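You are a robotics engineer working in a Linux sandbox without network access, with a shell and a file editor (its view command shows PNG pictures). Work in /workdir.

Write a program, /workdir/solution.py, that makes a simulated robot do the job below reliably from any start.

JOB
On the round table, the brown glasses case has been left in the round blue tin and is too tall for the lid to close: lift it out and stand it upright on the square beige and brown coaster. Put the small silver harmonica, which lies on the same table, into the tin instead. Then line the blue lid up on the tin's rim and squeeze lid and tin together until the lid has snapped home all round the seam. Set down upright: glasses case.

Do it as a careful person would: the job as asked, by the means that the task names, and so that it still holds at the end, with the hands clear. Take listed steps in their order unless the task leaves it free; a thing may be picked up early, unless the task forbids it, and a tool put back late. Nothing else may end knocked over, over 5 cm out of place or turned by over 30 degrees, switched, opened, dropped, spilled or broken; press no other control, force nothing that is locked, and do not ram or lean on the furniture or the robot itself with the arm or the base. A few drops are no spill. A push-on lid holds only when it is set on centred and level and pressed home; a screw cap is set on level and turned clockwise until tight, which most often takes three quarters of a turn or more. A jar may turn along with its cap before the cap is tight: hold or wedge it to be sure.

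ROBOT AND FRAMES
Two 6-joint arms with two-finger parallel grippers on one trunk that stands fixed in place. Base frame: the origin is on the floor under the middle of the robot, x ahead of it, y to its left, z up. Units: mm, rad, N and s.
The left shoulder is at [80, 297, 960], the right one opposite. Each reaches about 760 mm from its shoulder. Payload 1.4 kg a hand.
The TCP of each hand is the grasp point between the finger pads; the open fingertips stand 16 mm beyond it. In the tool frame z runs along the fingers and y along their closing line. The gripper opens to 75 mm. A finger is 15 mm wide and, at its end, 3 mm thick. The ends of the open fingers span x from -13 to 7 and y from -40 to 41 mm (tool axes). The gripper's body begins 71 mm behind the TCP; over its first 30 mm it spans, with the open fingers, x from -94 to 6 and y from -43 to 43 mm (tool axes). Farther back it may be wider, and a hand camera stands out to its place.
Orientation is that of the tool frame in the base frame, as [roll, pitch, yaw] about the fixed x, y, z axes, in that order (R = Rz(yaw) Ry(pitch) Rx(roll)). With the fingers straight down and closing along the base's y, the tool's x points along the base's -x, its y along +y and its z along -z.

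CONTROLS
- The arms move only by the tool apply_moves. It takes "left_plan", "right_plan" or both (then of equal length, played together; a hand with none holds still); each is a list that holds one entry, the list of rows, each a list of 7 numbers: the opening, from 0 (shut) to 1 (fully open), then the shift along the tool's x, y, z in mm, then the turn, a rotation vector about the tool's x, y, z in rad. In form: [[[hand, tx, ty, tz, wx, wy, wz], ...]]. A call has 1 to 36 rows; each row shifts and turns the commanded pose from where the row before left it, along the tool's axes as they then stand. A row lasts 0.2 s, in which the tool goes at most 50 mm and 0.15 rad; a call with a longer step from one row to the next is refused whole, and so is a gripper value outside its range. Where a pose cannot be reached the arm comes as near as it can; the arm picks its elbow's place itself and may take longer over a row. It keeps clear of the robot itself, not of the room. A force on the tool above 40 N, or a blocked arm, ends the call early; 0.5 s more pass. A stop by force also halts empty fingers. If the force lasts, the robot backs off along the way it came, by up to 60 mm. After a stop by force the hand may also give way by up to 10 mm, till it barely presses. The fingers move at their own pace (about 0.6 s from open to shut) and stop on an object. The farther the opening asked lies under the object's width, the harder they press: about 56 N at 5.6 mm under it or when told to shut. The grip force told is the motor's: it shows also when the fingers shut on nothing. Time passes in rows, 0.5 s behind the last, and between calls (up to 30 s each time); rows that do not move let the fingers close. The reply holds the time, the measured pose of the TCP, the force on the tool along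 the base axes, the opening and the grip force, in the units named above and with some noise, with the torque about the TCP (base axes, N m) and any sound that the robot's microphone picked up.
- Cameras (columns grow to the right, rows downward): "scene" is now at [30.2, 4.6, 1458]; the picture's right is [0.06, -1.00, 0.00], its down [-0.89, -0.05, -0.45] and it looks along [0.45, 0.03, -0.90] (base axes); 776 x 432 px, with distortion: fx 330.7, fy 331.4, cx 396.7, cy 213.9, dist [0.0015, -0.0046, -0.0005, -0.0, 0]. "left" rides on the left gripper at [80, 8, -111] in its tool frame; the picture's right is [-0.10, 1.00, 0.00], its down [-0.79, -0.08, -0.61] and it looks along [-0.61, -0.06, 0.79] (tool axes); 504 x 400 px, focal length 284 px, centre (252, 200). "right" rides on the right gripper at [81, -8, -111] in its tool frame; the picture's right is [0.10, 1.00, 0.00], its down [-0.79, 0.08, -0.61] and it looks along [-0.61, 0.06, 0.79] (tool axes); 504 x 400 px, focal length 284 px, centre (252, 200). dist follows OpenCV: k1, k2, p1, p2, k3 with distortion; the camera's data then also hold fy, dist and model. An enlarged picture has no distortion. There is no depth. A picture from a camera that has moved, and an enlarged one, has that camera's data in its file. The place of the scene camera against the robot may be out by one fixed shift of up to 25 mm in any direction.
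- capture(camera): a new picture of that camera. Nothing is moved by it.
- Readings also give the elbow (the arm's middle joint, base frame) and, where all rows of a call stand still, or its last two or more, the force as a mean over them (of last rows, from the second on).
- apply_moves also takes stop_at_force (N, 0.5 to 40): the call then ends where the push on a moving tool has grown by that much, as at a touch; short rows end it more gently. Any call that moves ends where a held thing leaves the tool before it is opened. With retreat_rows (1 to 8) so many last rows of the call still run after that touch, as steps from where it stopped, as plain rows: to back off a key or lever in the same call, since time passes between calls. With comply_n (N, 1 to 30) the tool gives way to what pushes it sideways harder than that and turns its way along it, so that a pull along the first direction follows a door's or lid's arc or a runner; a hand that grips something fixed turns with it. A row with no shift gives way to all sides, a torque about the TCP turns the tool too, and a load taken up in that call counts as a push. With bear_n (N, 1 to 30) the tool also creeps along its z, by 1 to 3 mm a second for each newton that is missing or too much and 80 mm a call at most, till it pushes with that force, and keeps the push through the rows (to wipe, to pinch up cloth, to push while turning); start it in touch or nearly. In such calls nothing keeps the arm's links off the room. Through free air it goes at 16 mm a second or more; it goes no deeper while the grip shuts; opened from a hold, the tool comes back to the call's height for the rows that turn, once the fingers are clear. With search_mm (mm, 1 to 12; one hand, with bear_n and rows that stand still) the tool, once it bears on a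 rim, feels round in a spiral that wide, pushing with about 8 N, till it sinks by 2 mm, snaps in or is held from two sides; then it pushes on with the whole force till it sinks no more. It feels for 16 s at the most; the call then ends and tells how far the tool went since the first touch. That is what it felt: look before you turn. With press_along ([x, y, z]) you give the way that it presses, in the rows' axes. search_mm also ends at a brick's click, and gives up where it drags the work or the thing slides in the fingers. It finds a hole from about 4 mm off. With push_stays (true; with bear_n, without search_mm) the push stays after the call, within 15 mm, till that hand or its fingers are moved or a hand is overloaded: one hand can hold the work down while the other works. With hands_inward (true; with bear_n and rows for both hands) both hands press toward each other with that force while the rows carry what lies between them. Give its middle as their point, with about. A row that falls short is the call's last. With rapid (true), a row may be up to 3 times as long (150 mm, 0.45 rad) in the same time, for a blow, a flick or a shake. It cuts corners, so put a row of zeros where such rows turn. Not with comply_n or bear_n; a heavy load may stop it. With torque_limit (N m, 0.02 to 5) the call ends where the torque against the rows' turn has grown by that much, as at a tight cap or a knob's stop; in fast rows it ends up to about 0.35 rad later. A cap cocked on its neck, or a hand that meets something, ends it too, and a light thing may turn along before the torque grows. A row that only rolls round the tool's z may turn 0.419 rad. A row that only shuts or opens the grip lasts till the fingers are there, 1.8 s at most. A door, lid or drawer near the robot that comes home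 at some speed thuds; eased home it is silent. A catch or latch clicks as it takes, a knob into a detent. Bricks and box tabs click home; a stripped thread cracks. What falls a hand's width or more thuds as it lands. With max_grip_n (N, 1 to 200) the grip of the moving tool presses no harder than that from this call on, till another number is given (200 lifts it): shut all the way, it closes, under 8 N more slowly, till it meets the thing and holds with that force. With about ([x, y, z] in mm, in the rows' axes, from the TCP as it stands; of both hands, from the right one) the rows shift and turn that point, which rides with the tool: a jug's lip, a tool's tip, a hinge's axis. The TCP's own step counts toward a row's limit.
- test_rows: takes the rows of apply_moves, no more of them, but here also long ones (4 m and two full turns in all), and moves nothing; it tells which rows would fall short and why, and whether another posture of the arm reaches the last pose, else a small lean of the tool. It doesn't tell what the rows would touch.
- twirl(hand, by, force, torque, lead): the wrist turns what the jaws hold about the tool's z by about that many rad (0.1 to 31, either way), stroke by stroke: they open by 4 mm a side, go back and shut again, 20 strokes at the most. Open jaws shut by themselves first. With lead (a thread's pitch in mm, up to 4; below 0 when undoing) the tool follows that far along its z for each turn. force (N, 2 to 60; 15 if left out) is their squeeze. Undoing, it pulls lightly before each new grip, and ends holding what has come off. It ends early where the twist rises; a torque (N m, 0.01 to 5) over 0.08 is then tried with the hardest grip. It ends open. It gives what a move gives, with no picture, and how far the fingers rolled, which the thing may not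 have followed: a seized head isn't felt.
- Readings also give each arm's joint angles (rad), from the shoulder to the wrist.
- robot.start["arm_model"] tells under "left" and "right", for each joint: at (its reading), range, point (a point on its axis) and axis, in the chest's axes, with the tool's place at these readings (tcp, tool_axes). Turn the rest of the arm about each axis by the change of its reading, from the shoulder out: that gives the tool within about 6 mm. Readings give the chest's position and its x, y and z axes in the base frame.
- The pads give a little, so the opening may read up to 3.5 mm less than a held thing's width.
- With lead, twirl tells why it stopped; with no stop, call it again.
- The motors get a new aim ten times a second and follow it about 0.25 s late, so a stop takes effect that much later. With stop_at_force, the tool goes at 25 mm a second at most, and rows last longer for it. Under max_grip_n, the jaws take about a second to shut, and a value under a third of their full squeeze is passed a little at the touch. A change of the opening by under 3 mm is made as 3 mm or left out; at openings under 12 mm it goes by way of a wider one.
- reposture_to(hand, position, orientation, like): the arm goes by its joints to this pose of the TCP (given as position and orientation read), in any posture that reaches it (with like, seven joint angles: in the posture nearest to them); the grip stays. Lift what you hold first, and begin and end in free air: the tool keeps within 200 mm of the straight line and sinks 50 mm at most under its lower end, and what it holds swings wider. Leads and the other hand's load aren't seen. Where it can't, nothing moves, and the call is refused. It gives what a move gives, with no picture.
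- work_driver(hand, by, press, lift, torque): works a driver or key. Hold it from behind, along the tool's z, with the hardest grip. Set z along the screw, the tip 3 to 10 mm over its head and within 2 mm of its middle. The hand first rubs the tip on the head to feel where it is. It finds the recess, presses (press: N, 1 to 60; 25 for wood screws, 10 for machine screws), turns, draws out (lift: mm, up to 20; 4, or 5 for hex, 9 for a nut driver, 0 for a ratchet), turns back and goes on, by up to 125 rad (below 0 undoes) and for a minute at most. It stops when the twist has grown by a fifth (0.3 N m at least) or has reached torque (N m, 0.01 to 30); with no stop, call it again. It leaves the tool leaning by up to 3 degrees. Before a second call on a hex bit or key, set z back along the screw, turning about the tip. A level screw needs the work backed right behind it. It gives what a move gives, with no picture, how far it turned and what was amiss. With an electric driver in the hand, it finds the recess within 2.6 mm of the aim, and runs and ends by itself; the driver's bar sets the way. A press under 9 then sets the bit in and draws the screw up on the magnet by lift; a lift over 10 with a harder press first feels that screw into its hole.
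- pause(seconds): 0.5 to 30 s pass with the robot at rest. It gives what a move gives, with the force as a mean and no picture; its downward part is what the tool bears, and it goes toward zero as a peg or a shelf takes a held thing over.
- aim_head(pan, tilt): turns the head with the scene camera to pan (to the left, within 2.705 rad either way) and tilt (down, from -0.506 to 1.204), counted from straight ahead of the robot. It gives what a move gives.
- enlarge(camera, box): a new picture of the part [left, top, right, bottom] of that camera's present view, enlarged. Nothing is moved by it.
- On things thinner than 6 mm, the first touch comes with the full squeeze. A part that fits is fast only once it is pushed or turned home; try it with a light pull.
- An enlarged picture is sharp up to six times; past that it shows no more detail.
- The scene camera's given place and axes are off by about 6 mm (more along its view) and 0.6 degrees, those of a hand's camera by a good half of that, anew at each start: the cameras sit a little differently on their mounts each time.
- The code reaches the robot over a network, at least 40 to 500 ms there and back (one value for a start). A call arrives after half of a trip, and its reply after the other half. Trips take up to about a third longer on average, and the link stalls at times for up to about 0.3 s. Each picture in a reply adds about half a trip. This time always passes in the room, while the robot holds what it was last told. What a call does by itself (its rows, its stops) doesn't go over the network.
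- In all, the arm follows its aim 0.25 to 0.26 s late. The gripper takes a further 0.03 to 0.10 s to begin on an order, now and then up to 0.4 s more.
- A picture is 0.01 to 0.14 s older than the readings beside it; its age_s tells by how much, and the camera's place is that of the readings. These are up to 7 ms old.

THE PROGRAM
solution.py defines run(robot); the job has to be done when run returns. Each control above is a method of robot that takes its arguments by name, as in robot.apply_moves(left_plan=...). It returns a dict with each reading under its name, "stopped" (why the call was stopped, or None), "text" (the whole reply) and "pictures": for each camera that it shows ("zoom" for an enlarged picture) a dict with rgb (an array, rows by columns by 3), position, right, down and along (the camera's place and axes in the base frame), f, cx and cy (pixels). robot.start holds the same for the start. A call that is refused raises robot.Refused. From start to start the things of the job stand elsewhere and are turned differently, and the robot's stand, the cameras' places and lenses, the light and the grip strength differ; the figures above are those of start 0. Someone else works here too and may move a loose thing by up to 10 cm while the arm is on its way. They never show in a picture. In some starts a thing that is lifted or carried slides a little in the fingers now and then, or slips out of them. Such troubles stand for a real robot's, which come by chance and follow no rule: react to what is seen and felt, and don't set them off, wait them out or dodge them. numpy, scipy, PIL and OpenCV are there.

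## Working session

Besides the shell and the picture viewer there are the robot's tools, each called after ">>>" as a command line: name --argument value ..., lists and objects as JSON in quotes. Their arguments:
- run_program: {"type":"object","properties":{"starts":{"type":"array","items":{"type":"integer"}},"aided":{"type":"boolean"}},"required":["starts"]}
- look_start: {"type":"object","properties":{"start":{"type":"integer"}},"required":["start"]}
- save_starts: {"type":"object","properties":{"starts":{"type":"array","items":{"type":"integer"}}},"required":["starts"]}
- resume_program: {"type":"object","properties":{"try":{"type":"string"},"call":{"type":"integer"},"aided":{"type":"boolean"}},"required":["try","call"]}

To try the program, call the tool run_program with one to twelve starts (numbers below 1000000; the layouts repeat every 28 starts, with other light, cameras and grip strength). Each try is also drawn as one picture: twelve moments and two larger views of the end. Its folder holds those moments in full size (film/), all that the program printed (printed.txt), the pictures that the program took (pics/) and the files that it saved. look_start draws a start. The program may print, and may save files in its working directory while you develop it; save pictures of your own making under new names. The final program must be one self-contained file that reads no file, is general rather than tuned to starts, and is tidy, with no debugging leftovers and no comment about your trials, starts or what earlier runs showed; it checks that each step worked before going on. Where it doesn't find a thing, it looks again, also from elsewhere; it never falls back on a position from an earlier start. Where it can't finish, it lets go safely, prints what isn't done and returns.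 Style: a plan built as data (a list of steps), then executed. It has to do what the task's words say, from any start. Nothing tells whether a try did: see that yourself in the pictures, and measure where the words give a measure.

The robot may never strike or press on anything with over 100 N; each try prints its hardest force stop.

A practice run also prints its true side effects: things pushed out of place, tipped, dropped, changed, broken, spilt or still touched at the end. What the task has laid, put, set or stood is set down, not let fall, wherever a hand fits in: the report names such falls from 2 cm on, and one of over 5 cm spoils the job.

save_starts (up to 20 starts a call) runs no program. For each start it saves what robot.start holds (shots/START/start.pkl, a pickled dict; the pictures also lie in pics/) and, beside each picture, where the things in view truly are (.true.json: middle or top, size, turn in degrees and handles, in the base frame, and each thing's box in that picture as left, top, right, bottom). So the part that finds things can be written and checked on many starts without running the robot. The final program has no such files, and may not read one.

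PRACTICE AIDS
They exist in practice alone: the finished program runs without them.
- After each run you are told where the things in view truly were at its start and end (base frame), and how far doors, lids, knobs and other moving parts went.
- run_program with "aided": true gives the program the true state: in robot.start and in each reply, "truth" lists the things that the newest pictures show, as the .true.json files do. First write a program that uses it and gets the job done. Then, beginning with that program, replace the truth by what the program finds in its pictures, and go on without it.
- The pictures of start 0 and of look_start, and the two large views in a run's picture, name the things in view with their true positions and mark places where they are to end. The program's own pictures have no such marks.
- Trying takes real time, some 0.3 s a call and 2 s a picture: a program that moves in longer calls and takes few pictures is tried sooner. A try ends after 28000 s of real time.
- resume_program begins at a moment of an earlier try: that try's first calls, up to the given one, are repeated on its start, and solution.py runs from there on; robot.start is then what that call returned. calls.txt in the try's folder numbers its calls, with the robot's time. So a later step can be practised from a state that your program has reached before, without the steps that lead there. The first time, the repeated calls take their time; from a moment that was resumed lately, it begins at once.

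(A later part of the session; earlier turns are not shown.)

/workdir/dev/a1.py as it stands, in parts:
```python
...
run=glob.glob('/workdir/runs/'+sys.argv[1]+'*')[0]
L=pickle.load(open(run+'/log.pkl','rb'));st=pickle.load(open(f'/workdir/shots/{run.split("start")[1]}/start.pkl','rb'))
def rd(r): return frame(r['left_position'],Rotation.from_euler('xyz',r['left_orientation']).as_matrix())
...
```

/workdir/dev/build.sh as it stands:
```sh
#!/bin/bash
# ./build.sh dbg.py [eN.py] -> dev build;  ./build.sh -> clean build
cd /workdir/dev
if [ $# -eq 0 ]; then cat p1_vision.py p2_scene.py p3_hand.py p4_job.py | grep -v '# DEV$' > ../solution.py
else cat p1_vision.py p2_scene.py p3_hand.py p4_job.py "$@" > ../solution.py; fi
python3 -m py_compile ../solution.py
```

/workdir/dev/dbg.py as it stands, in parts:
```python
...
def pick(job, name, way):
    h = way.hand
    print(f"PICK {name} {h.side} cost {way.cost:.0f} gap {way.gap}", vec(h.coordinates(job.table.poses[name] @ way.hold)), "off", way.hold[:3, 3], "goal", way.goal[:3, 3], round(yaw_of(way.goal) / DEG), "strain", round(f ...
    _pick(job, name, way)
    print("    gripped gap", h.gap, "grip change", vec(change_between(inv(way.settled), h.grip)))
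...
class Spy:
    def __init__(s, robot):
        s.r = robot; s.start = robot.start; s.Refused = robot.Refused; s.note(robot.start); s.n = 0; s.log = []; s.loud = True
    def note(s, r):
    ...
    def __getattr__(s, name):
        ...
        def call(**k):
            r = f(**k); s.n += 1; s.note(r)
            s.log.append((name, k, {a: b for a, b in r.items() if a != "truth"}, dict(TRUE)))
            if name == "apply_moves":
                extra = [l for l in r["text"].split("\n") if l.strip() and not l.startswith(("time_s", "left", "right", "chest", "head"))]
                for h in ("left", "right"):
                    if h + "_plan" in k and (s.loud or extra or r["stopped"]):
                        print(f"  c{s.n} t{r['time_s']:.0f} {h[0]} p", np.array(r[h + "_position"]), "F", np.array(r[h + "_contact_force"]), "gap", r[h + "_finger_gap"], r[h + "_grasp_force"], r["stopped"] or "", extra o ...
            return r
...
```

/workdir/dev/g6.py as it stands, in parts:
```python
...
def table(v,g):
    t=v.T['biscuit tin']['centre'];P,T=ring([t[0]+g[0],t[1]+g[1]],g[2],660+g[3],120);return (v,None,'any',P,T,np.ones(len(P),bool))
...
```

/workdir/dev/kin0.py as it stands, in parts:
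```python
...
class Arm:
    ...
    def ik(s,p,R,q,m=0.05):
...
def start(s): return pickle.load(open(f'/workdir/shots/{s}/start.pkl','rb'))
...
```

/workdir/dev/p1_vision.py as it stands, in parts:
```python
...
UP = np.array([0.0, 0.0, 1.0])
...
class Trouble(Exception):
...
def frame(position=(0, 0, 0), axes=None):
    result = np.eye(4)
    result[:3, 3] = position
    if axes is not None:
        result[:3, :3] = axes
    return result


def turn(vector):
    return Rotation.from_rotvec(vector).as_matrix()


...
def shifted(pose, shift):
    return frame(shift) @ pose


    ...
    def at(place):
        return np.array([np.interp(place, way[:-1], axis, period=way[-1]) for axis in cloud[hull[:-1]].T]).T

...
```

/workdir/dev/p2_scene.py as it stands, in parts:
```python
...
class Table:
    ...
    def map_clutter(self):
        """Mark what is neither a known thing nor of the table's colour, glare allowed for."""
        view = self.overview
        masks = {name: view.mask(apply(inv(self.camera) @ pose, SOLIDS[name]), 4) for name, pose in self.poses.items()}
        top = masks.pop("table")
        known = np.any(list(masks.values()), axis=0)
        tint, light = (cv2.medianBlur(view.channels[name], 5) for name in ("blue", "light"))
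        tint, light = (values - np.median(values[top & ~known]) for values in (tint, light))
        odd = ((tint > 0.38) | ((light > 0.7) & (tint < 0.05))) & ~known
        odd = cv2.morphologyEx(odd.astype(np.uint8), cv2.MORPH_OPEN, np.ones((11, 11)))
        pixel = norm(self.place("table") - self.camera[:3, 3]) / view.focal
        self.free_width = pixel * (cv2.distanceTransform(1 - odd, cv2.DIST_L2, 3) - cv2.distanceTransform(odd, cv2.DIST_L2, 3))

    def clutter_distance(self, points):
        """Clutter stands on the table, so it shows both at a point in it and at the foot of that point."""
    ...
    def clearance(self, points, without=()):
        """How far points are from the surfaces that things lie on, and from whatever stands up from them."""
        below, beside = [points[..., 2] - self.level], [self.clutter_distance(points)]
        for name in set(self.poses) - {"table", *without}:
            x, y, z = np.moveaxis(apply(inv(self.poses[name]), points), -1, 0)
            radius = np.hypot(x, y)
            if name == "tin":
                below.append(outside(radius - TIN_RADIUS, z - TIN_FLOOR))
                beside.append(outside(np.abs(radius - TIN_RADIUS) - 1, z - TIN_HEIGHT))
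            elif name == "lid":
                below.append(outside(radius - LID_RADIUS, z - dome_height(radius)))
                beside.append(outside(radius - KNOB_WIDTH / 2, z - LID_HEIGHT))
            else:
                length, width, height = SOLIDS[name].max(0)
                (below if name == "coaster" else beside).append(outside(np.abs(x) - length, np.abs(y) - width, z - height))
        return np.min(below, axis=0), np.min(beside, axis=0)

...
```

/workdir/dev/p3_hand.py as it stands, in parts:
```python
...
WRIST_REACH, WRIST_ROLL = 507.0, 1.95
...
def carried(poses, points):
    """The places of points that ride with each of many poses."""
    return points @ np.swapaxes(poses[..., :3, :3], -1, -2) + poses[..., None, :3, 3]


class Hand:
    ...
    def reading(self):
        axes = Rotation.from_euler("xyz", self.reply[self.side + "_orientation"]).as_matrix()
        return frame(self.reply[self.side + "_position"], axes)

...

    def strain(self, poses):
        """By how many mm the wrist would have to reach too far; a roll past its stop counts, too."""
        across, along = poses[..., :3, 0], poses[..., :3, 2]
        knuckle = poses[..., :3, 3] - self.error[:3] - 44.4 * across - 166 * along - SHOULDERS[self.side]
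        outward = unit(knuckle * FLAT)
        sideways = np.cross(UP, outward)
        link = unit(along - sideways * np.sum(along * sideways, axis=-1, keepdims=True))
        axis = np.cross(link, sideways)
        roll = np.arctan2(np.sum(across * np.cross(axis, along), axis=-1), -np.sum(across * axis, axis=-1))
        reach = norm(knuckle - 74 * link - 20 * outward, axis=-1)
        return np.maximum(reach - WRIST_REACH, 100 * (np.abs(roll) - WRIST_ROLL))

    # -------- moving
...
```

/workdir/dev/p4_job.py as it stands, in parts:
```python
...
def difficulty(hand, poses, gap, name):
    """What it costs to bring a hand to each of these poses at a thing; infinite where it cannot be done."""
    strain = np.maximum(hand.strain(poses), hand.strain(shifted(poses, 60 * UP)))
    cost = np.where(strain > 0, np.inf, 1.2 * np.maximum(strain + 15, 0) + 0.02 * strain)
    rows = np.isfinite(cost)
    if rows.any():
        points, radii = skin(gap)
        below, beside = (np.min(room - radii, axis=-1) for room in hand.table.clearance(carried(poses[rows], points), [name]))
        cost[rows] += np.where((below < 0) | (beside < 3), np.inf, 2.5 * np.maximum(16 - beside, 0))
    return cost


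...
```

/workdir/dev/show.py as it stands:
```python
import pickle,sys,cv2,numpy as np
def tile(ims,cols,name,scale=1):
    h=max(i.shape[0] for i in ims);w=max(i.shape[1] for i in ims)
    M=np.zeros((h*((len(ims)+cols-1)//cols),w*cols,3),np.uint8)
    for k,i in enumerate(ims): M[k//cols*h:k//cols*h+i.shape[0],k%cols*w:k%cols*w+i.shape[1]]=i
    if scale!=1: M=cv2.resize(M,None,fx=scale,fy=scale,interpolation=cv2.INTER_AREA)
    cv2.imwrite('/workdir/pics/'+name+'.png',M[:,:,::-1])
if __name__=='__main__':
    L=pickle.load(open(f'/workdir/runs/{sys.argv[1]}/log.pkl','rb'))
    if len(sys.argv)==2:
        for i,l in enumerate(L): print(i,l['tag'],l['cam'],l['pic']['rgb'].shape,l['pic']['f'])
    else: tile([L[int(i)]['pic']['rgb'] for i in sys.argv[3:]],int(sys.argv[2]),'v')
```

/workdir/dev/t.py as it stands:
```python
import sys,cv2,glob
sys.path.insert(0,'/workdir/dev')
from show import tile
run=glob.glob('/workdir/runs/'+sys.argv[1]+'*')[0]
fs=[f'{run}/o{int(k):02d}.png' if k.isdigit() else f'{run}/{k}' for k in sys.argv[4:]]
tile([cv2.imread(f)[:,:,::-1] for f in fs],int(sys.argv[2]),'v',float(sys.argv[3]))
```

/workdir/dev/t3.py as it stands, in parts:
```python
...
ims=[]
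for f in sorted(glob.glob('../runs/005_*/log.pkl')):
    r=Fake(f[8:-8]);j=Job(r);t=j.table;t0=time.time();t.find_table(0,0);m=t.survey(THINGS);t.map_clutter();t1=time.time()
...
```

```bash
cd /workdir/dev; python3 - <<'E'
def sub(f,*pairs):
    s=open(f).read()
    for a,b in pairs:
        assert s.count(a)==1,(f,a,s.count(a))
        s=s.replace(a,b)
    open(f,'w').write(s)
open('ed.py','w').write('''def sub(f,*pairs):
    s=open(f).read()
    for a,b in pairs:
        assert s.count(a)==1,(f,a,s.count(a))
        s=s.replace(a,b)
    open(f,'w').write(s)
''')
sub('p2_scene.py',('''        odd = ((tint > 0.38) | ((light > 0.7) & (tint < 0.05))) & ~known
        odd = cv2.morphologyEx(odd.astype(np.uint8), cv2.MORPH_OPEN, np.ones((11, 11)))
''','''        odd = ((tint > 0.33) | ((light > 0.27) & (tint < 0.03))) & ~known
        odd = cv2.morphologyEx(odd.astype(np.uint8), cv2.MORPH_OPEN, np.ones((13, 13)))
        odd = cv2.morphologyEx(odd, cv2.MORPH_CLOSE, np.ones((21, 21)))
'''),('''        """How far points are from the surfaces that things lie on, and from whatever stands up from them."""
        below, beside = [points[..., 2] - self.level], [self.clutter_distance(points)]
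''','''        """How far points are from the surfaces that things lie on, from things that stand up, and from clutter."""
        below, beside = [points[..., 2] - self.level], []
'''),('''        return np.min(below, axis=0), np.min(beside, axis=0)''','''        return np.min(below, axis=0), np.min(beside, axis=0), self.clutter_distance(points)'''))
sub('p3_hand.py',('''    def strain(self, poses):
        """By how many mm the wrist would have to reach too far; a roll past its stop counts, too."""
''','''    def wrist(self, poses):
        """For many poses: how far the wrist has to be from the shoulder, and how far it has to roll."""
'''),('''        reach = norm(knuckle - 74 * link - 20 * outward, axis=-1)
        return np.maximum(reach - WRIST_REACH, 100 * (np.abs(roll) - WRIST_ROLL))
''','''        return norm(knuckle - 74 * link - 20 * outward, axis=-1), np.abs(roll)
'''))
sub('p4_job.py',('''    strain = np.maximum(hand.strain(poses), hand.strain(shifted(poses, 60 * UP)))
    cost = np.where(strain > 0, np.inf, 1.2 * np.maximum(strain + 15, 0) + 0.02 * strain)
    rows = np.isfinite(cost)
''','''    reach, roll = np.maximum(hand.wrist(poses), hand.wrist(shifted(poses, 60 * UP)))
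    rows = (reach < WRIST_REACH) & (roll < WRIST_ROLL)
    cost = np.where(rows, 1.2 * np.maximum(reach - WRIST_REACH + 15, 0) + 6 * roll ** 2, np.inf)
'''),('''        below, beside = (np.min(room - radii, axis=-1) for room in hand.table.clearance(carried(poses[rows], points), [name]))
        cost[rows] += np.where((below < 0) | (beside < 3), np.inf, 2.5 * np.maximum(16 - beside, 0))
''','''        below, beside, clutter = np.min(hand.table.clearance(carried(poses[rows], points), [name]) - radii, axis=-1)
        tightness = 2.5 * np.maximum(16 - np.minimum(beside, clutter), 0) + 150 * (clutter < 3)
        cost[rows] += np.where((below < 0) | (beside < 3), np.inf, tightness)
'''))
sub('dbg.py',('round(float(h.strain(job.table.poses[name] @ way.hold)))','np.array(h.wrist(job.table.poses[name] @ way.hold))'))
E
python3 t3.py | cut -c1-150 | head -20; ./build.sh dbg.py; sed -i 's/s.loud = True/s.loud = False/' dbg.py;  ./build.sh dbg.py
```

```text
005_start0 [] 1.8 False
    harmonica right 123 58.0 [600.2 -48.3 688.3  11.1  35.    0. ] -35.0 -> [412.1 -34.4 706.3   0.   35.   -0. ] 2.6
    case left 45 74.0 [485.8 238.8 731.6 -88.7  30.    0. ] 4.0 -> [616.5 125.4 732.6   0.6  30.   -0. ] 2.6
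    harmonica left 17 58.0 [435.3 -34.4 706.6   0.   10.   -0. ] -11.0 -> [473.1 234.1 692.6   0.   10.    0. ] 2.8
    lid left 2 50.0 [446.7  23.6 706.8   0.    0.   -0. ] 0.0 -> [484.5 234.1 778.8 -15.   -0.    0. ] 2.8
005_start1 [] 1.8 False
    harmonica right 111 58.0 [566.7  57.9 697.4  31.1  35.   -0. ] -15.0 -> [394.4 126.1 715.4   0.   35.    0. ] 2.8
    case left 40 74.0 [451.5 282.2 740.9 -89.   25.    0. ] 3.0 -> [581.3 166.7 741.9  -0.5  25.   -0. ] 2.8
    harmonica left 27 44.0 [407.5 125.4 717.8   0.   10.    5. ] -1.0 -> [449.1 277.3 703.8  -0.   10.   -0. ] 3.0
    lid left 0 50.0 [408.9  68.1 715.9 -30.    0.    0. ] 0.0 -> [450.5 278.  787.9  -0.    0.   -0. ] 3.0
005_start12 [] 1.8 False
    harmonica right 148 58.0 [604.9 -24.5 693.4  93.8  45.  -10. ] -6.0 -> [448.8  88.  711.4   0.   45.   -0. ] 3.0
    case left 45 74.0 [495.1 244.3 732.3 -89.4  30.    0. ] 4.0 -> [625.1 129.2 733.3   0.1  30.   -0. ] 3.0
    harmonica left 27 44.0 [453.7  86.3 709.1   0.    5.    5. ] -1.0 -> [475.4 238.6 695.1   0.    5.    0. ] 3.2
    lid left 2 50.0 [454.4  29.  707.5   0.    0.   -0. ] 0.0 -> [494.1 239.3 779.5 -15.   -0.    0. ] 3.3
005_start19 [] 1.9 False
    harmonica left 128 44.0 [592.4  36.8 683.4 -52.4  30.   -0. ] -26.0 -> [425.8 125.3 701.4   0.   30.    0. ] 3.0
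    case left 40 74.0 [441.  281.6 726.6 -89.   25.    0. ] 3.0 -> [571.5 167.1 727.6  -0.   25.   -0. ] 3.0
    harmonica left 27 44.0 [398.4 124.6 703.5  -0.   10.    5. ] 1.0 -> [438.5 276.6 689.5   0.   10.   -0. ] 3.2
    lid left 0 50.0 [399.8  67.3 701.6 -30.   -0.    0. ] 0.0 -> [439.9 277.3 773.6  -0.   -0.   -0. ] 3.2
```

>>> run_program --starts '[0]' --aided true

```text
start 0: the program ran to its end; ended at 337 s after 293 calls; force stops 0; side effects: none; picture: runs/010_start0/film.png
truly, at the start (base frame, mm): glasses case middle [480.0, 230.0, 709.0], turned 90.0 degrees; coaster middle [615.0, 120.0, 662.0], turned 90.0 degrees; harmonica middle [627.0, -46.0, 670.0], turned -169.0 degrees; biscuit tin top [480.0, 230.0, 664.0], turned 90.0 degrees; biscuit tin middle [480.0, 230.0, 702.0], turned 90.0 degrees; lid middle [440.0, 20.0, 677.0], turned 90.0 degrees; controller piano sixth a key middle [270.0, 512.0, 758.0], slid to -0.0 (shut 0.0, open 10.0); controller piano sixth b key middle [295.0, 514.0, 758.0], slid to -0.0 (shut 0.0, open 10.0); controller piano sixth g key middle [245.0, 509.0, 758.0], slid to -0.0 (shut 0.0, open 10.0); controller piano seventh c key middle [314.0, 517.0, 758.0], slid to -0.0 (shut 0.0, open 10.0); controller piano sixth f key middle [220.0, 507.0, 758.0], slid to -0.0 (shut 0.0, open 10.0); controller piano seventh d key middle [340.0, 519.0, 758.0], slid to -0.0 (shut 0.0, open 10.0); controller piano sixth e key middle [201.0, 507.0, 758.0], slid to -0.0 (shut 0.0, open 10.0); controller piano seventh e key middle [365.0, 521.0, 758.0], slid to -0.0 (shut 0.0, open 10.0); controller piano sixth d key middle [175.0, 505.0, 758.0], slid to -0.0 (shut 0.0, open 10.0); controller piano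 seventh f key middle [385.0, 521.0, 758.0], slid to -0.0 (shut 0.0, open 10.0)
truly, at the end (base frame, mm): glasses case middle [484.0, 228.0, 709.0], turned 91.0 degrees; coaster middle [615.0, 120.0, 662.0], turned 90.0 degrees; harmonica middle [443.0, -39.0, 688.0], turned 180.0 degrees; biscuit tin top [480.0, 230.0, 664.0], turned 90.0 degrees; biscuit tin middle [480.0, 230.0, 702.0], turned 90.0 degrees; controller piano sixth g key middle [245.0, 509.0, 758.0], slid to -0.0 (shut 0.0, open 10.0); controller piano sixth f key middle [220.0, 507.0, 758.0], slid to -0.0 (shut 0.0, open 10.0); controller piano sixth a key middle [270.0, 512.0, 758.0], slid to -0.0 (shut 0.0, open 10.0); controller piano sixth f sharp key middle [228.0, 543.0, 770.0], slid to -0.0 (shut 0.0, open 10.0); controller piano sixth g sharp key middle [255.0, 545.0, 770.0], slid to -0.0 (shut 0.0, open 10.0); controller piano sixth e key middle [201.0, 507.0, 758.0], slid to -0.0 (shut 0.0, open 10.0); controller piano sixth b key middle [295.0, 514.0, 758.0], slid to -0.0 (shut 0.0, open 10.0); controller piano sixth a sharp key middle [281.0, 548.0, 770.0], slid to -0.0 (shut 0.0, open 10.0); controller piano sixth d sharp key middle [186.0, 539.0, 770.0], slid to -0.0 (shut 0.0, open 10.0); controller piano sixth d key middle [175.0, 505.0, 758.0], slid to -0.0 (shut 0.0, open 10.0); controller piano seventh c key middle [314.0, 517.0, 758.0], slid to -0.0 (shut 0.0, open 10.0)
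truly, parts that move: controller piano sixth a key slides from 0 (shut) to 10 (open) mm: -0 at the start, -0 to -0 on the way, -0 at the end; controller piano sixth b key slides from 0 (shut) to 10 (open) mm: -0 at the start, -0 to -0 on the way, -0 at the end; controller piano sixth g key slides from 0 (shut) to 10 (open) mm: -0 at the start, -0 to -0 on the way, -0 at the end; controller piano seventh c key slides from 0 (shut) to 10 (open) mm: -0 at the start, -0 to -0 on the way, -0 at the end; controller piano sixth f key slides from 0 (shut) to 10 (open) mm: -0 at the start, -0 to -0 on the way, -0 at the end; controller piano seventh d key slides from 0 (shut) to 10 (open) mm: -0 at the start, -0 to -0 on the way, -0 at the end; controller piano sixth e key slides from 0 (shut) to 10 (open) mm: -0 at the start, -0 to -0 on the way, -0 at the end; controller piano seventh e key slides from 0 (shut) to 10 (open) mm: -0 at the start, -0 to -0 on the way, -0 at the end
ca
SURVEY#75 tin [484.4 234.1 669.5] lid [ -37.8 -210.5    0. ] -0 coa [ 136.1 -108.7    0. ] 1 cas [ 5.9 -0.8  4. ] 93 har [ -33.6 -270.9   17. ] 0 missing []
   TRUE tin [480. 230. 660.] lid [ -40. -210.    0.] 90/0 coa [ 135. -110.    0.] 90/0 cas [ 4. -2.  4.] 91/0 har [ -37. -269.   16.] 180/4
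Next: bring the harmonica within reach of the hand at the tin
Trouble: there is no way to move the harmonica
SURVEY#76 tin [484.4 234.1 669.5] lid [ -37.8 -210.5    0. ] -0 coa [ 136.1 -108.7    0. ] 1 cas [ 6.  -0.8  4. ] 93 har [ -33.6 -270.9   17. ] 0 missing []
   TRUE tin [480. 230. 660.] lid [ -40. -210.    0.] 90/0 coa [ 135. -110.    0.] 90/0 cas [ 4. -2.  4.] 91/0 har [ -37. -269.   16.] 180/4
Next: bring the harmonica within reach of the hand at the tin
Trouble: there is no way to move the harmonica
SURVEY#77 tin [484.4 234.1 669.5] lid [ -37.8 -210.5    0. ] -0 coa [ 136.1 -108.7    0. ] 1 cas [ 5.9 -0.8  4. ] 93 har [ -33.6 -270.9   17. ] 0 missing []
   TRUE tin [480. 230. 660.] lid [ -40. -210.    0.] 90/0 coa [ 135. -110.    0.] 90/0 cas [ 4. -2.  4.] 91/0 har [ -37. -269.   16.] 180/4
Next: bring the harmonica within reach of the hand at the tin
Trouble: there is no way to move the harmonica
SURVEY#78 tin [484.4 234.1 669.5] lid [ -37.8 -210.5    0. ] -0 coa [ 136.1 -108.7    0. ] 1 cas [ 6.1 -0.9  4. ] 92 har [ -33.6 -270.9   17. ] 0 missing []
   TRUE tin [480. 230. 660.] lid [ -40. -210.    0.] 90/0 coa [ 135. -110.    0.] 90/0 cas [ 4. -2.  4.] 91/0 har [ -37. -269.   16.] 180/4
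Next: bring the harmonica within reach of the hand at the tin
Trouble: there is no way to move the harmonica
SURVEY#79 tin [484.4 234.1 669.5] lid [ -37.8 -210.5    0. ] -0 coa [ 136.1 -108.7    0. ] 1 cas [ 5.9 -0.9  4. ] 93 har [ -33.6 -270.9   17. ] 0 missing []
   TRUE tin [480. 230. 660.] lid [ -40. -210.    0.] 90/0 coa [ 135. -110.    0.] 90/0 cas [ 4. -2.  4.] 91/0 har [ -37. -269.   16.] 180/4
Next: bring the harmonica within reach of the hand at the tin
Trouble: there is no way to move the harmonica
SURVEY#80 tin [484.4 234.1 669.5] lid [ -37.8 -210.5    0. ] -0 coa [ 136.1 -108.7    0. ] 1 cas [ 6.  -0.9  4. ] 92 har [ -33.6 -270.9   17. ] 0 missing []
   TRUE tin [480. 230. 660.] lid [ -40. -210.    0.] 90/0 coa [ 135. -110.    0.] 90/0 cas [ 4. -2.  4.] 91/0 har [ -37. -269.   16.] 180/4
Not done: bring the harmonica within reach of the hand at the tin; stand the glasses case on the coaster; lay the harmonica in the tin; line the lid up and press it home
```

```bash
cd /workdir/runs/010_start0; grep -v "^   TRUE" printed.txt | head -75 | cut -c1-200
```

```text
SURVEY#1 tin [484.4 234.1 669.5] lid [ -37.7 -210.5    0. ] -0 coa [ 136.1 -108.7    0. ] 1 cas [1.5 1.  4. ] 91 har [ 149.8 -275.7    0. ] 11 missing []
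Next: bring the harmonica within reach of the hand at the tin
PICK harmonica right cost 118 gap 58.0 [600.2 -48.3 689.1  11.1  35.    0. ] off [-34.6   0.   19.5] goal [ -0. -58.  18.] 0 strain [480.1   0.2]
    calibrated True [-5.9  4.2  7.1 -0.1 -0.   0. ]
 look#2 r [371.6 -61.8 920.5  38.5 -12.6  -0.1] err [14.2 -9.6 11.7 -4.1  4.3 -0.9] sd [2.7 2.3 1.5] lid60/60 coa35/40 cas7/7 tab36/36 tin27/28
 look#3 r [579.6 -46.3 820.8  13.1  30.9   0.7] err [ 8.1 -3.3 -4.1 -2.3  5.8 -0.1] sd [2.4 1.6 2. ] tab16/33 coa40/40 har33/33
 look#4 r [600.  -48.2 715.4  11.2  35.2  -0.2] err [ 9.1 -4.6 -3.5 -2.4  5.4  1.1] sd [1.6 1.2 0.9] tab18/26 lid9/9 har28/36 coa22/22
 look#5 r [601.6 -47.7 689.9  11.2  35.1  -0.1] err [ 9.8 -5.  -3.1 -2.2  5.2  1.4] sd [1.5 1.1 0.6] tab15/23 lid10/10 har24/36 coa21/22
    gripped gap 27.5 grip change [5.4 0.  0.5 0.  0.7 0. ]
 look#6 r [426.7 -44.7 820.6  -1.5  35.5  -1.8] err [ 16.6 -12.9  -3.7  -4.    5.5   0. ] sd [2.3 1.8 1. ] tab20/30 tin15/24 lid32/32 coa40/40
 look#7 r [424.7 -27.5 764.9  -1.3  37.8   0.7] err [ 16.9 -13.8  -3.8  -3.8   5.1  -0.9] sd [1.9 1.6 0.7] tab20/28 tin20/22 lid22/26 coa40/40
 look#8 r [419.9 -28.4 753.7   0.4  35.7   0.3] err [ 16.4 -12.4  -3.   -3.6   5.1  -0.5] sd [1.7 1.5 0.6] tab22/27 tin21/23 lid22/27 coa40/40
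 look#9 r [424.9 -27.6 757.2   0.5  35.7   0.1] err [ 16.2 -11.7  -3.3  -3.8   5.1  -0.3] sd [1.5 1.4 0.6] tab21/27 tin21/23 lid22/27 coa40/40
 look#10 r [422.1 -29.2 726.6   0.2  34.9  -0.4] err [ 15.8 -11.4  -1.7  -3.7   5.4  -0.6] sd [1.7 1.5 0.7] tab22/27 tin14/20 lid8/28 coa27/36
Trouble: the lid is not where it was
SURVEY#11 tin [484.4 234.1 669.5] lid [ -37.8 -210.5    0. ] -0 coa [ 136.1 -108.7    0. ] 1 cas [1.6 1.  4. ] 91 har [ 151. -268.    0.] 13 missing []
Next: bring the harmonica within reach of the hand at the tin
PICK harmonica right cost 118 gap 58.0 [601.7 -41.8 689.1  13.2  35.    0. ] off [-34.6   0.   19.5] goal [ -0. -58.  18.] 0 strain [475.    0.2]
 look#12 r [349.6 -57.3 927.   39.2  -9.1  -0.4] err [ 14.7 -10.2  11.6  -4.4   4.7  -0.7] sd [2.4 2.4 1.4] lid65/65 coa40/40 cas14/14 tab34/36 tin34/37
 look#13 r [588.4 -28.5 852.5  14.9  34.5   1.9] err [ 5.2 -4.1 -5.9 -2.3  5.3 -0.2] sd [3.2 1.8 2.2] tab18/35 coa30/30 har19/19
 look#14 r [604.2 -42.4 716.1  13.8  34.5  -0. ] err [ 8.4 -5.  -3.9 -2.4  5.3  1.1] sd [1.6 1.2 0.9] tab19/26 lid8/8 har32/36 coa24/24
 look#15 r [607.5 -42.7 695.7  12.9  35.9   0.1] err [ 9.8 -6.8 -3.4 -2.4  5.2  1.2] sd [1.4 1.1 0.7] tab16/24 lid9/9 har25/36 coa22/22
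 look#16 r [604.8 -44.3 688.1  13.6  35.2  -0.3] err [10.5 -8.2 -3.2 -2.5  5.2  1.3] sd [1.3 1.1 0.6] tab17/23 lid9/9 har22/36 coa22/23
 look#17 r [604.7 -43.8 688.2  14.3  35.1  -0.4] err [10.9 -8.9 -3.2 -2.5  5.2  1.3] sd [1.2 1.  0.5] tab16/24 lid9/9 har23/36 coa22/23
 look#18 r [604.7 -43.2 688.1  14.7  35.   -0.5] err [10.9 -9.4 -3.5 -2.6  5.2  1.3] sd [1.2 1.  0.5] tab18/24 lid9/9 har23/36 coa22/23
    gripped gap 27.5 grip change [-0.2  0.  -0.9  0.   0.1  0. ]
 look#19 r [419.8 -34.8 799.4  -1.6  36.2  -1.3] err [ 14.2 -13.1  -5.5  -3.8   4.7  -0.7] sd [2.3 1.8 0.9] tab17/28 tin22/25 lid35/35 coa33/40
 look#20 r [419.6 -27.  764.5  -1.1  36.6   0.9] err [ 14.1 -12.   -4.4  -3.7   4.6  -1.1] sd [1.9 1.6 0.7] tab21/28 tin22/24 lid25/28 coa31/40
 look#21 r [413.9 -31.2 720.5   0.2  33.8  -0.3] err [ 14.9 -11.3  -1.4  -3.5   5.4  -0.9] sd [1.8 1.7 0.7] tab20/26 tin15/21 lid15/26 coa23/31
Trouble: the lid is not where it was
SURVEY#22 tin [484.4 234.1 669.5] lid [ -37.7 -210.5    0. ] -0 coa [ 136.1 -108.7    0. ] 1 cas [1.5 1.1 4. ] 92 har [ 152.2 -261.1    0. ] 17 missing []
Next: bring the harmonica within reach of the hand at the tin
PICK harmonica right cost 118 gap 58.0 [603.5 -37.3 689.1  17.3  35.    0. ] off [-34.6   0.   19.5] goal [ -0. -58.  18.] 0 strain [478.    0.2]
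 look#23 r [348.4 -57.5 926.5  39.3  -9.   -0.5] err [ 15.5 -11.1  11.7  -4.4   4.7  -0.8] sd [2.4 2.4 1.4] lid65/65 coa40/40 cas14/14 tab35/36 tin33/36
 look#24 r [591.3 -27.7 852.6  19.4  33.9   2. ] err [ 7.1 -3.8 -5.3 -2.4  6.   0.2] sd [2.7 1.7 2. ] tab18/35 tin2/2 har20/20 coa35/35
 look#25 r [610.5 -36.1 718.6  17.9  35.2  -0.1] err [ 9.3 -4.5 -3.7 -2.3  5.3  1.2] sd [1.5 1.2 0.9] tab17/26 lid7/7 har34/36 coa27/27
 look#26 r [605.2 -39.9 709.4  16.9  34.5  -0.4] err [ 9.2 -5.7 -4.5 -2.5  5.4  1.3] sd [1.2 1.  0.7] tab14/25 lid10/10 har32/36 coa26/26
 look#27 r [604.5 -38.7 709.5  16.6  34.8  -0.2] err [ 9.9 -7.4 -5.2 -2.6  5.3  1.3] sd [1.2 1.  0.7] tab17/26 lid10/10 har33/36 coa26/26
 look#28 r [604.1 -35.  716.9  17.   35.3   0. ] err [10.3 -8.  -5.3 -2.7  5.4  1.2] sd [1.1 1.  0.7] tab17/26 lid9/9 har33/36 coa27/28
 look#29 r [609.5 -32.4 708.5  16.9  36.4   0.3] err [10.9 -8.1 -4.1 -2.6  5.5  1.2] sd [1.2 1.  0.7] tab13/25 lid8/8 har30/36 coa26/26
 look#30 r [606.1 -34.3 689.5  17.   35.3   0.1] err [10.4 -7.3 -4.1 -2.6  5.3  1.4] sd [1.3 1.1 0.6] tab15/23 lid10/10 har24/36 coa24/26
    gripped gap 27.5 grip change [ 1.1  0.  -0.4  0.   0.3  0. ]
 look#31 r [419.8 -38.5 791.7  -1.5  36.   -1.3] err [ 14.8 -12.8  -4.6  -3.9   5.   -0.7] sd [2.4 1.8 1. ] tab18/29 tin16/24 lid35/35 coa40/40
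 look#32 r [422.3 -27.4 764.1  -1.3  37.    0.8] err [ 15.4 -12.6  -4.1  -3.9   4.8  -1.1] sd [1.9 1.6 0.7] tab21/28 tin19/22 lid25/27 coa37/40
 look#33 r [415.5 -28.9 748.9   0.3  34.8   0.1] err [ 14.4 -11.7  -3.6  -3.7   4.9  -1. ] sd [1.7 1.5 0.6] tab22/27 tin20/24 lid21/28 coa34/40
 look#34 r [421.6 -24.3 753.6   0.4  35.3   0.6] err [ 14.9 -11.3  -3.1  -3.7   5.   -0.9] sd [1.5 1.4 0.6] tab22/27 tin23/24 lid22/28 coa38/40
 look#35 r [421.7 -25.7 753.5   0.5  35.1   0.4] err [ 14.9 -11.   -3.   -3.7   5.   -0.8] sd [1.4 1.3 0.6] tab22/27 tin24/24 lid22/28 coa37/40
 look#36 r [420.4 -29.9 723.2  -0.5  34.9  -0.2] err [ 13.9 -10.4  -1.7  -3.5   5.1  -1.2] sd [1.7 1.5 0.7] tab20/25 tin15/19 lid18/28 coa26/36
 look#37 r [423.6 -30.1 721.3  -0.5  35.3  -0.5] err [13.3 -9.9 -2.2 -3.7  5.1 -1.3] sd [1.6 1.4 0.7] tab21/25 tin10/18 lid17/28 coa25/35
 look#38 r [428.6 -28.  723.4  -0.1  35.5  -0.2] err [12.8 -9.5 -1.9 -3.8  5.1 -1.2] sd [1.6 1.4 0.6] tab20/25 tin11/19 lid19/27 coa24/34
SURVEY#39 tin [484.4 234.1 669.5] lid [ -37.8 -210.5    0. ] -0 coa [ 136.1 -108.7    0. ] 1 cas [1.5 1.  4. ] 92 har [ -17.3 -268.3   17. ] 4 missing []
Next: stand the glasses case on the coaster
PICK case left cost 45 gap 74.0 [485.8 239.1 732.4 -88.2  30.    0. ] off [ 4.  -0.  58.9] goal [0. 0. 5.] 180 strain [401.9   1.5]
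    calibrated True [-1.3 -0.4  2.9 -0.2  0.   0.2]
 look#40 l [430.3 168.7 924.9 -20.   -6.8   2.2] err [10.3 -1.3  8.1  1.7 -2.9 -0.1] sd [1.3 1.  0.5] har21/23 lid61/61 coa31/31 cas46/48 tab37/52 tin56/64
 look#41 l [476.5 242.7 809.5 -88.2  28.7  -0.7] err [ 3.1  2.7 10.9  2.3 -2.2 -0.4] sd [1.2 1.3 0.2] har18/36 lid12/26 coa11/11 cas36/37 tab21/31 tin44/45
 look#42 l [483.5 238.6 791.6 -89.1  30.1  -0.4] err [ 2.7  2.9 10.5  2.2 -2.3 -0.3] sd [1.  1.1 0.1] har22/36 lid2/18 coa4/4 cas33/38 tab13/19 tin44/46
 look#43 l [490.4 237.7 736.6 -88.9  30.4   0.5] err [ 3.   3.9 11.   2.  -2.1 -0.3] sd [1.2 1.2 0.1] cas26/38 tin33/36
 look#44 l [485.7 238.4 732.4 -88.8  30.5  -0.3] err [ 2.9  3.4 10.8  1.9 -2.1 -0.4] sd [1.  1.1 0.1] cas25/38 tin28/35
    gripped gap 43.5 grip change [ 1.2  0.  -1.6 -0.   0.3 -0. ]
 look#45 l [603.  130.8 917.3  -2.7  25.4   0.5] err [-3.8  3.8 -0.2  2.6  2.5 -0.6] sd [9.7 9.7 5.7] tab11/25 coa0/12
Trouble: the left hand camera does not recognise the table
SURVEY#46 tin [484.4 234.1 669.5] lid [ -37.8 -210.5    0. ] -0 coa [ 136.1 -108.7    0. ] 1 cas [4.7 0.6 4. ] 92 har [ -17.3 -268.4   17. ] 4 missing []
Next: bring the harmonica within reach of the hand at the tin
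PICK harmonica right cost 98 gap 44.0 [466.4 -34.3 706.    3.7   5.    0. ] off [-0.7  0.  19.5] goal [ -0. -58.  18.] 0 strain [480.5   0.5]
 look#47 r [355.9 -57.5 932.8  39.8  -8.6   0.2] err [ 15.6 -14.4  10.5  -3.9   4.8  -0.7] sd [1.9 1.9 1.3] har34/35 lid64/65 coa40/40 cas16/16 tab35/39 tin40/42
 look#48 r [458.7 -31.6 755.5   5.3   4.6   1.2] err [  9.  -11.8   6.5  -2.8   5.1  -0.2] sd [1.4 1.1 0.7] har36/36 lid30/33 coa13/13 tab17/27 tin22/24
 look#49 r [466.1 -33.7 733.6   3.4   5.2   0. ] err [ 10.5 -10.9   7.2  -2.5   4.8  -0.2] sd [1.2 1.  0.8] har35/36 lid24/27 coa15/16 tab14/29 tin8/8
 look#50 r [464.3 -35.  703.4   3.2   5.   -0.3] err [ 10.  -11.9   6.   -2.6   4.6  -0.4] sd [1.2 0.9 0.7] har34/36 lid19/23 coa15/16 tab13/15 tin7/7
    gripped gap 27.9 grip change [-0.1  0.  -1.7  0.   0.   0. ]
 look#51 r [449.2 -39.  750.   -0.1   4.1  -0.5] err [ 11.7 -14.    4.3  -2.8   5.6  -0.4] sd [1.7 1.4 1. ] tab20/28 tin9/9 lid24/24 coa22/22
 look#52 r [449.1 -32.6 749.9   0.1   5.    0.2] err [ 12.9 -14.4   3.9  -2.9   5.7  -0.2] sd [1.5 1.3 0.8] tab20/27 tin8/8 lid25/25 coa20/21
 look#53 r [455.2 -28.3 734.1   0.1   6.9   1.3] err [ 12.6 -15.6   3.6  -3.1   5.5  -0.3] sd [1.5 1.3 0.9] tab14/27 tin7/7 lid23/23 coa20/21
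 look#54 r [446.  -35.1 717.8  -0.    4.9  -0. ] err [ 13.9 -15.3   4.7  -2.6   5.   -0.5] sd [1.6 1.3 0.9] tab13/18 tin6/6 lid21/21 coa19/24
 look#55 r [449.5 -32.8 720.1  -0.1   5.1   0.2] err [ 13.8 -15.5   4.5  -2.5   5.   -0.5] sd [1.5 1.2 0.9] tab13/18 tin6/6 lid21/21 coa19/23
```

```bash
cd /workdir/dev; python3 t.py 010 3 0.95 5 18 10 21 42 45; cp ../pics/v.png ../pics/w.png;  python3 t.py 010 2 0.9 1 46
```

```text
(no output)
```

View /workdir/pics/w.png

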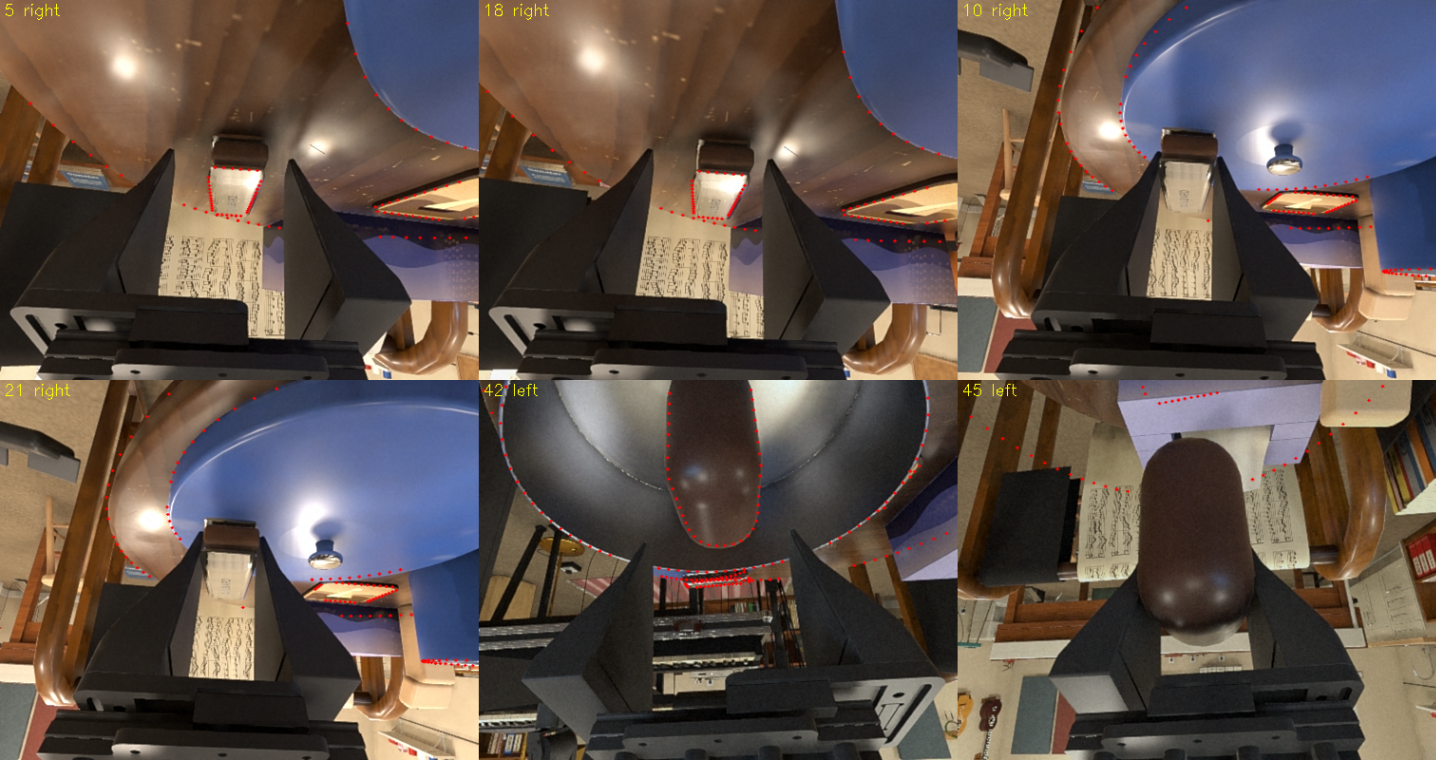

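View /workdir/pics/v.png

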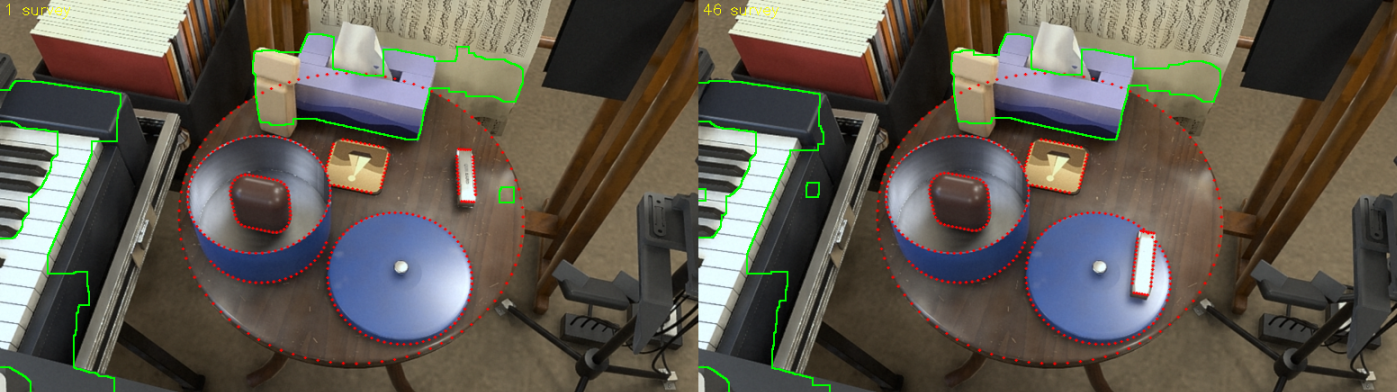

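```bash
cd /workdir/dev
cat > a2.py <<'E'
exec(open('p1_vision.py').read())
import pickle,sys,glob
from kin0 import Arm
import matplotlib; matplotlib.use('Agg'); import matplotlib.pyplot as plt
np.set_printoptions(precision=1,suppress=True,linewidth=170)
fig,ax=plt.subplots(2,6,figsize=(16,6))
run=glob.glob('/workdir/runs/'+sys.argv[1]+'*')[0]
L=pickle.load(open(run+'/log.pkl','rb'));st=pickle.load(open(f'/workdir/shots/{run.split("start")[1]}/start.pkl','rb'))
for a,h in zip(ax,('left','right')):
    A=Arm(st,h)
    def rd(r): return frame(r[h+'_position'],Rotation.from_euler('xyz',r[h+'_orientation']).as_matrix())
    cmd=rd(st);D=[];q=A.at.copy();qc0=q
    for i,(n,k,r,T) in enumerate(L,1):
        if n=='apply_moves' and h+'_plan' in k:
            qs=[qc0]
            for row in k[h+'_plan'][0]:
                cmd=cmd@frame(row[1:4],turn(row[4:]));qs.append(A.ik(cmd[:3,3],cmd[:3,:3],qs[-1],0)[0])
            p=rd(r);q=A.ik(p[:3,3],p[:3,:3],qs[-1],0)[0]
            D.append(np.degrees([qs[-1]-qs[max(0,len(qs)-2)],q-qs[-1]]));qc0=qs[-1]
    D=np.array(D)
    for j in range(6): a[j].plot(np.clip(D[:,0,j],-4,4),D[:,1,j],'.');a[j].grid();a[j].set_title(f'{h} j{j}')
plt.tight_layout();plt.savefig('../pics/v.png',dpi=80)
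E
python3 a2.py 010 || echo fail
```

```text
failTraceback (most recent call last):
  File "/workdir/dev/a2.py", line 4, in <module>
    import matplotlib; matplotlib.use('Agg'); import matplotlib.pyplot as plt
    ^^^^^^^^^^^^^^^^^
ModuleNotFoundError: No module named 'matplotlib'
```

```bash
cd /workdir/dev; python3 - <<'E'
s=open('a2.py').read()
s=s.replace("import matplotlib; matplotlib.use('Agg'); import matplotlib.pyplot as plt\n","").replace("fig,ax=plt.subplots(2,6,figsize=(16,6))","im=np.full((520,1500,3),255,np.uint8);ax=(0,1)")
s=s[:s.index("    for j in range(6): a[j]")]+'''    for j in range(6):
        c=(125+250*j,130+260*a);cv2.line(im,(c[0]-120,c[1]),(c[0]+120,c[1]),(0,0,0));cv2.line(im,(c[0],c[1]-120),(c[0],c[1]+120),(0,0,0));cv2.putText(im,f'{h} j{j}',(c[0]-115,c[1]-105),0,0.5,(0,0,0))
        for t in (-1,1): cv2.line(im,(c[0]-120,c[1]+60*t),(c[0]+120,c[1]+60*t),(200,200,200));cv2.line(im,(c[0]+40*t,c[1]-120),(c[0]+40*t,c[1]+120),(200,200,200))
        for x,y in zip(D[:,0,j],D[:,1,j]):
            if np.abs(x)>1e-4: cv2.circle(im,(int(c[0]+40*np.clip(x,-3,3)),int(c[1]-60*np.clip(y,-2,2))),2,(200,0,0),-1)
cv2.imwrite('../pics/v.png',im)
'''
open('a2.py','w').write(s)
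E
python3 a2.py 010
```

```text
(no output)
```

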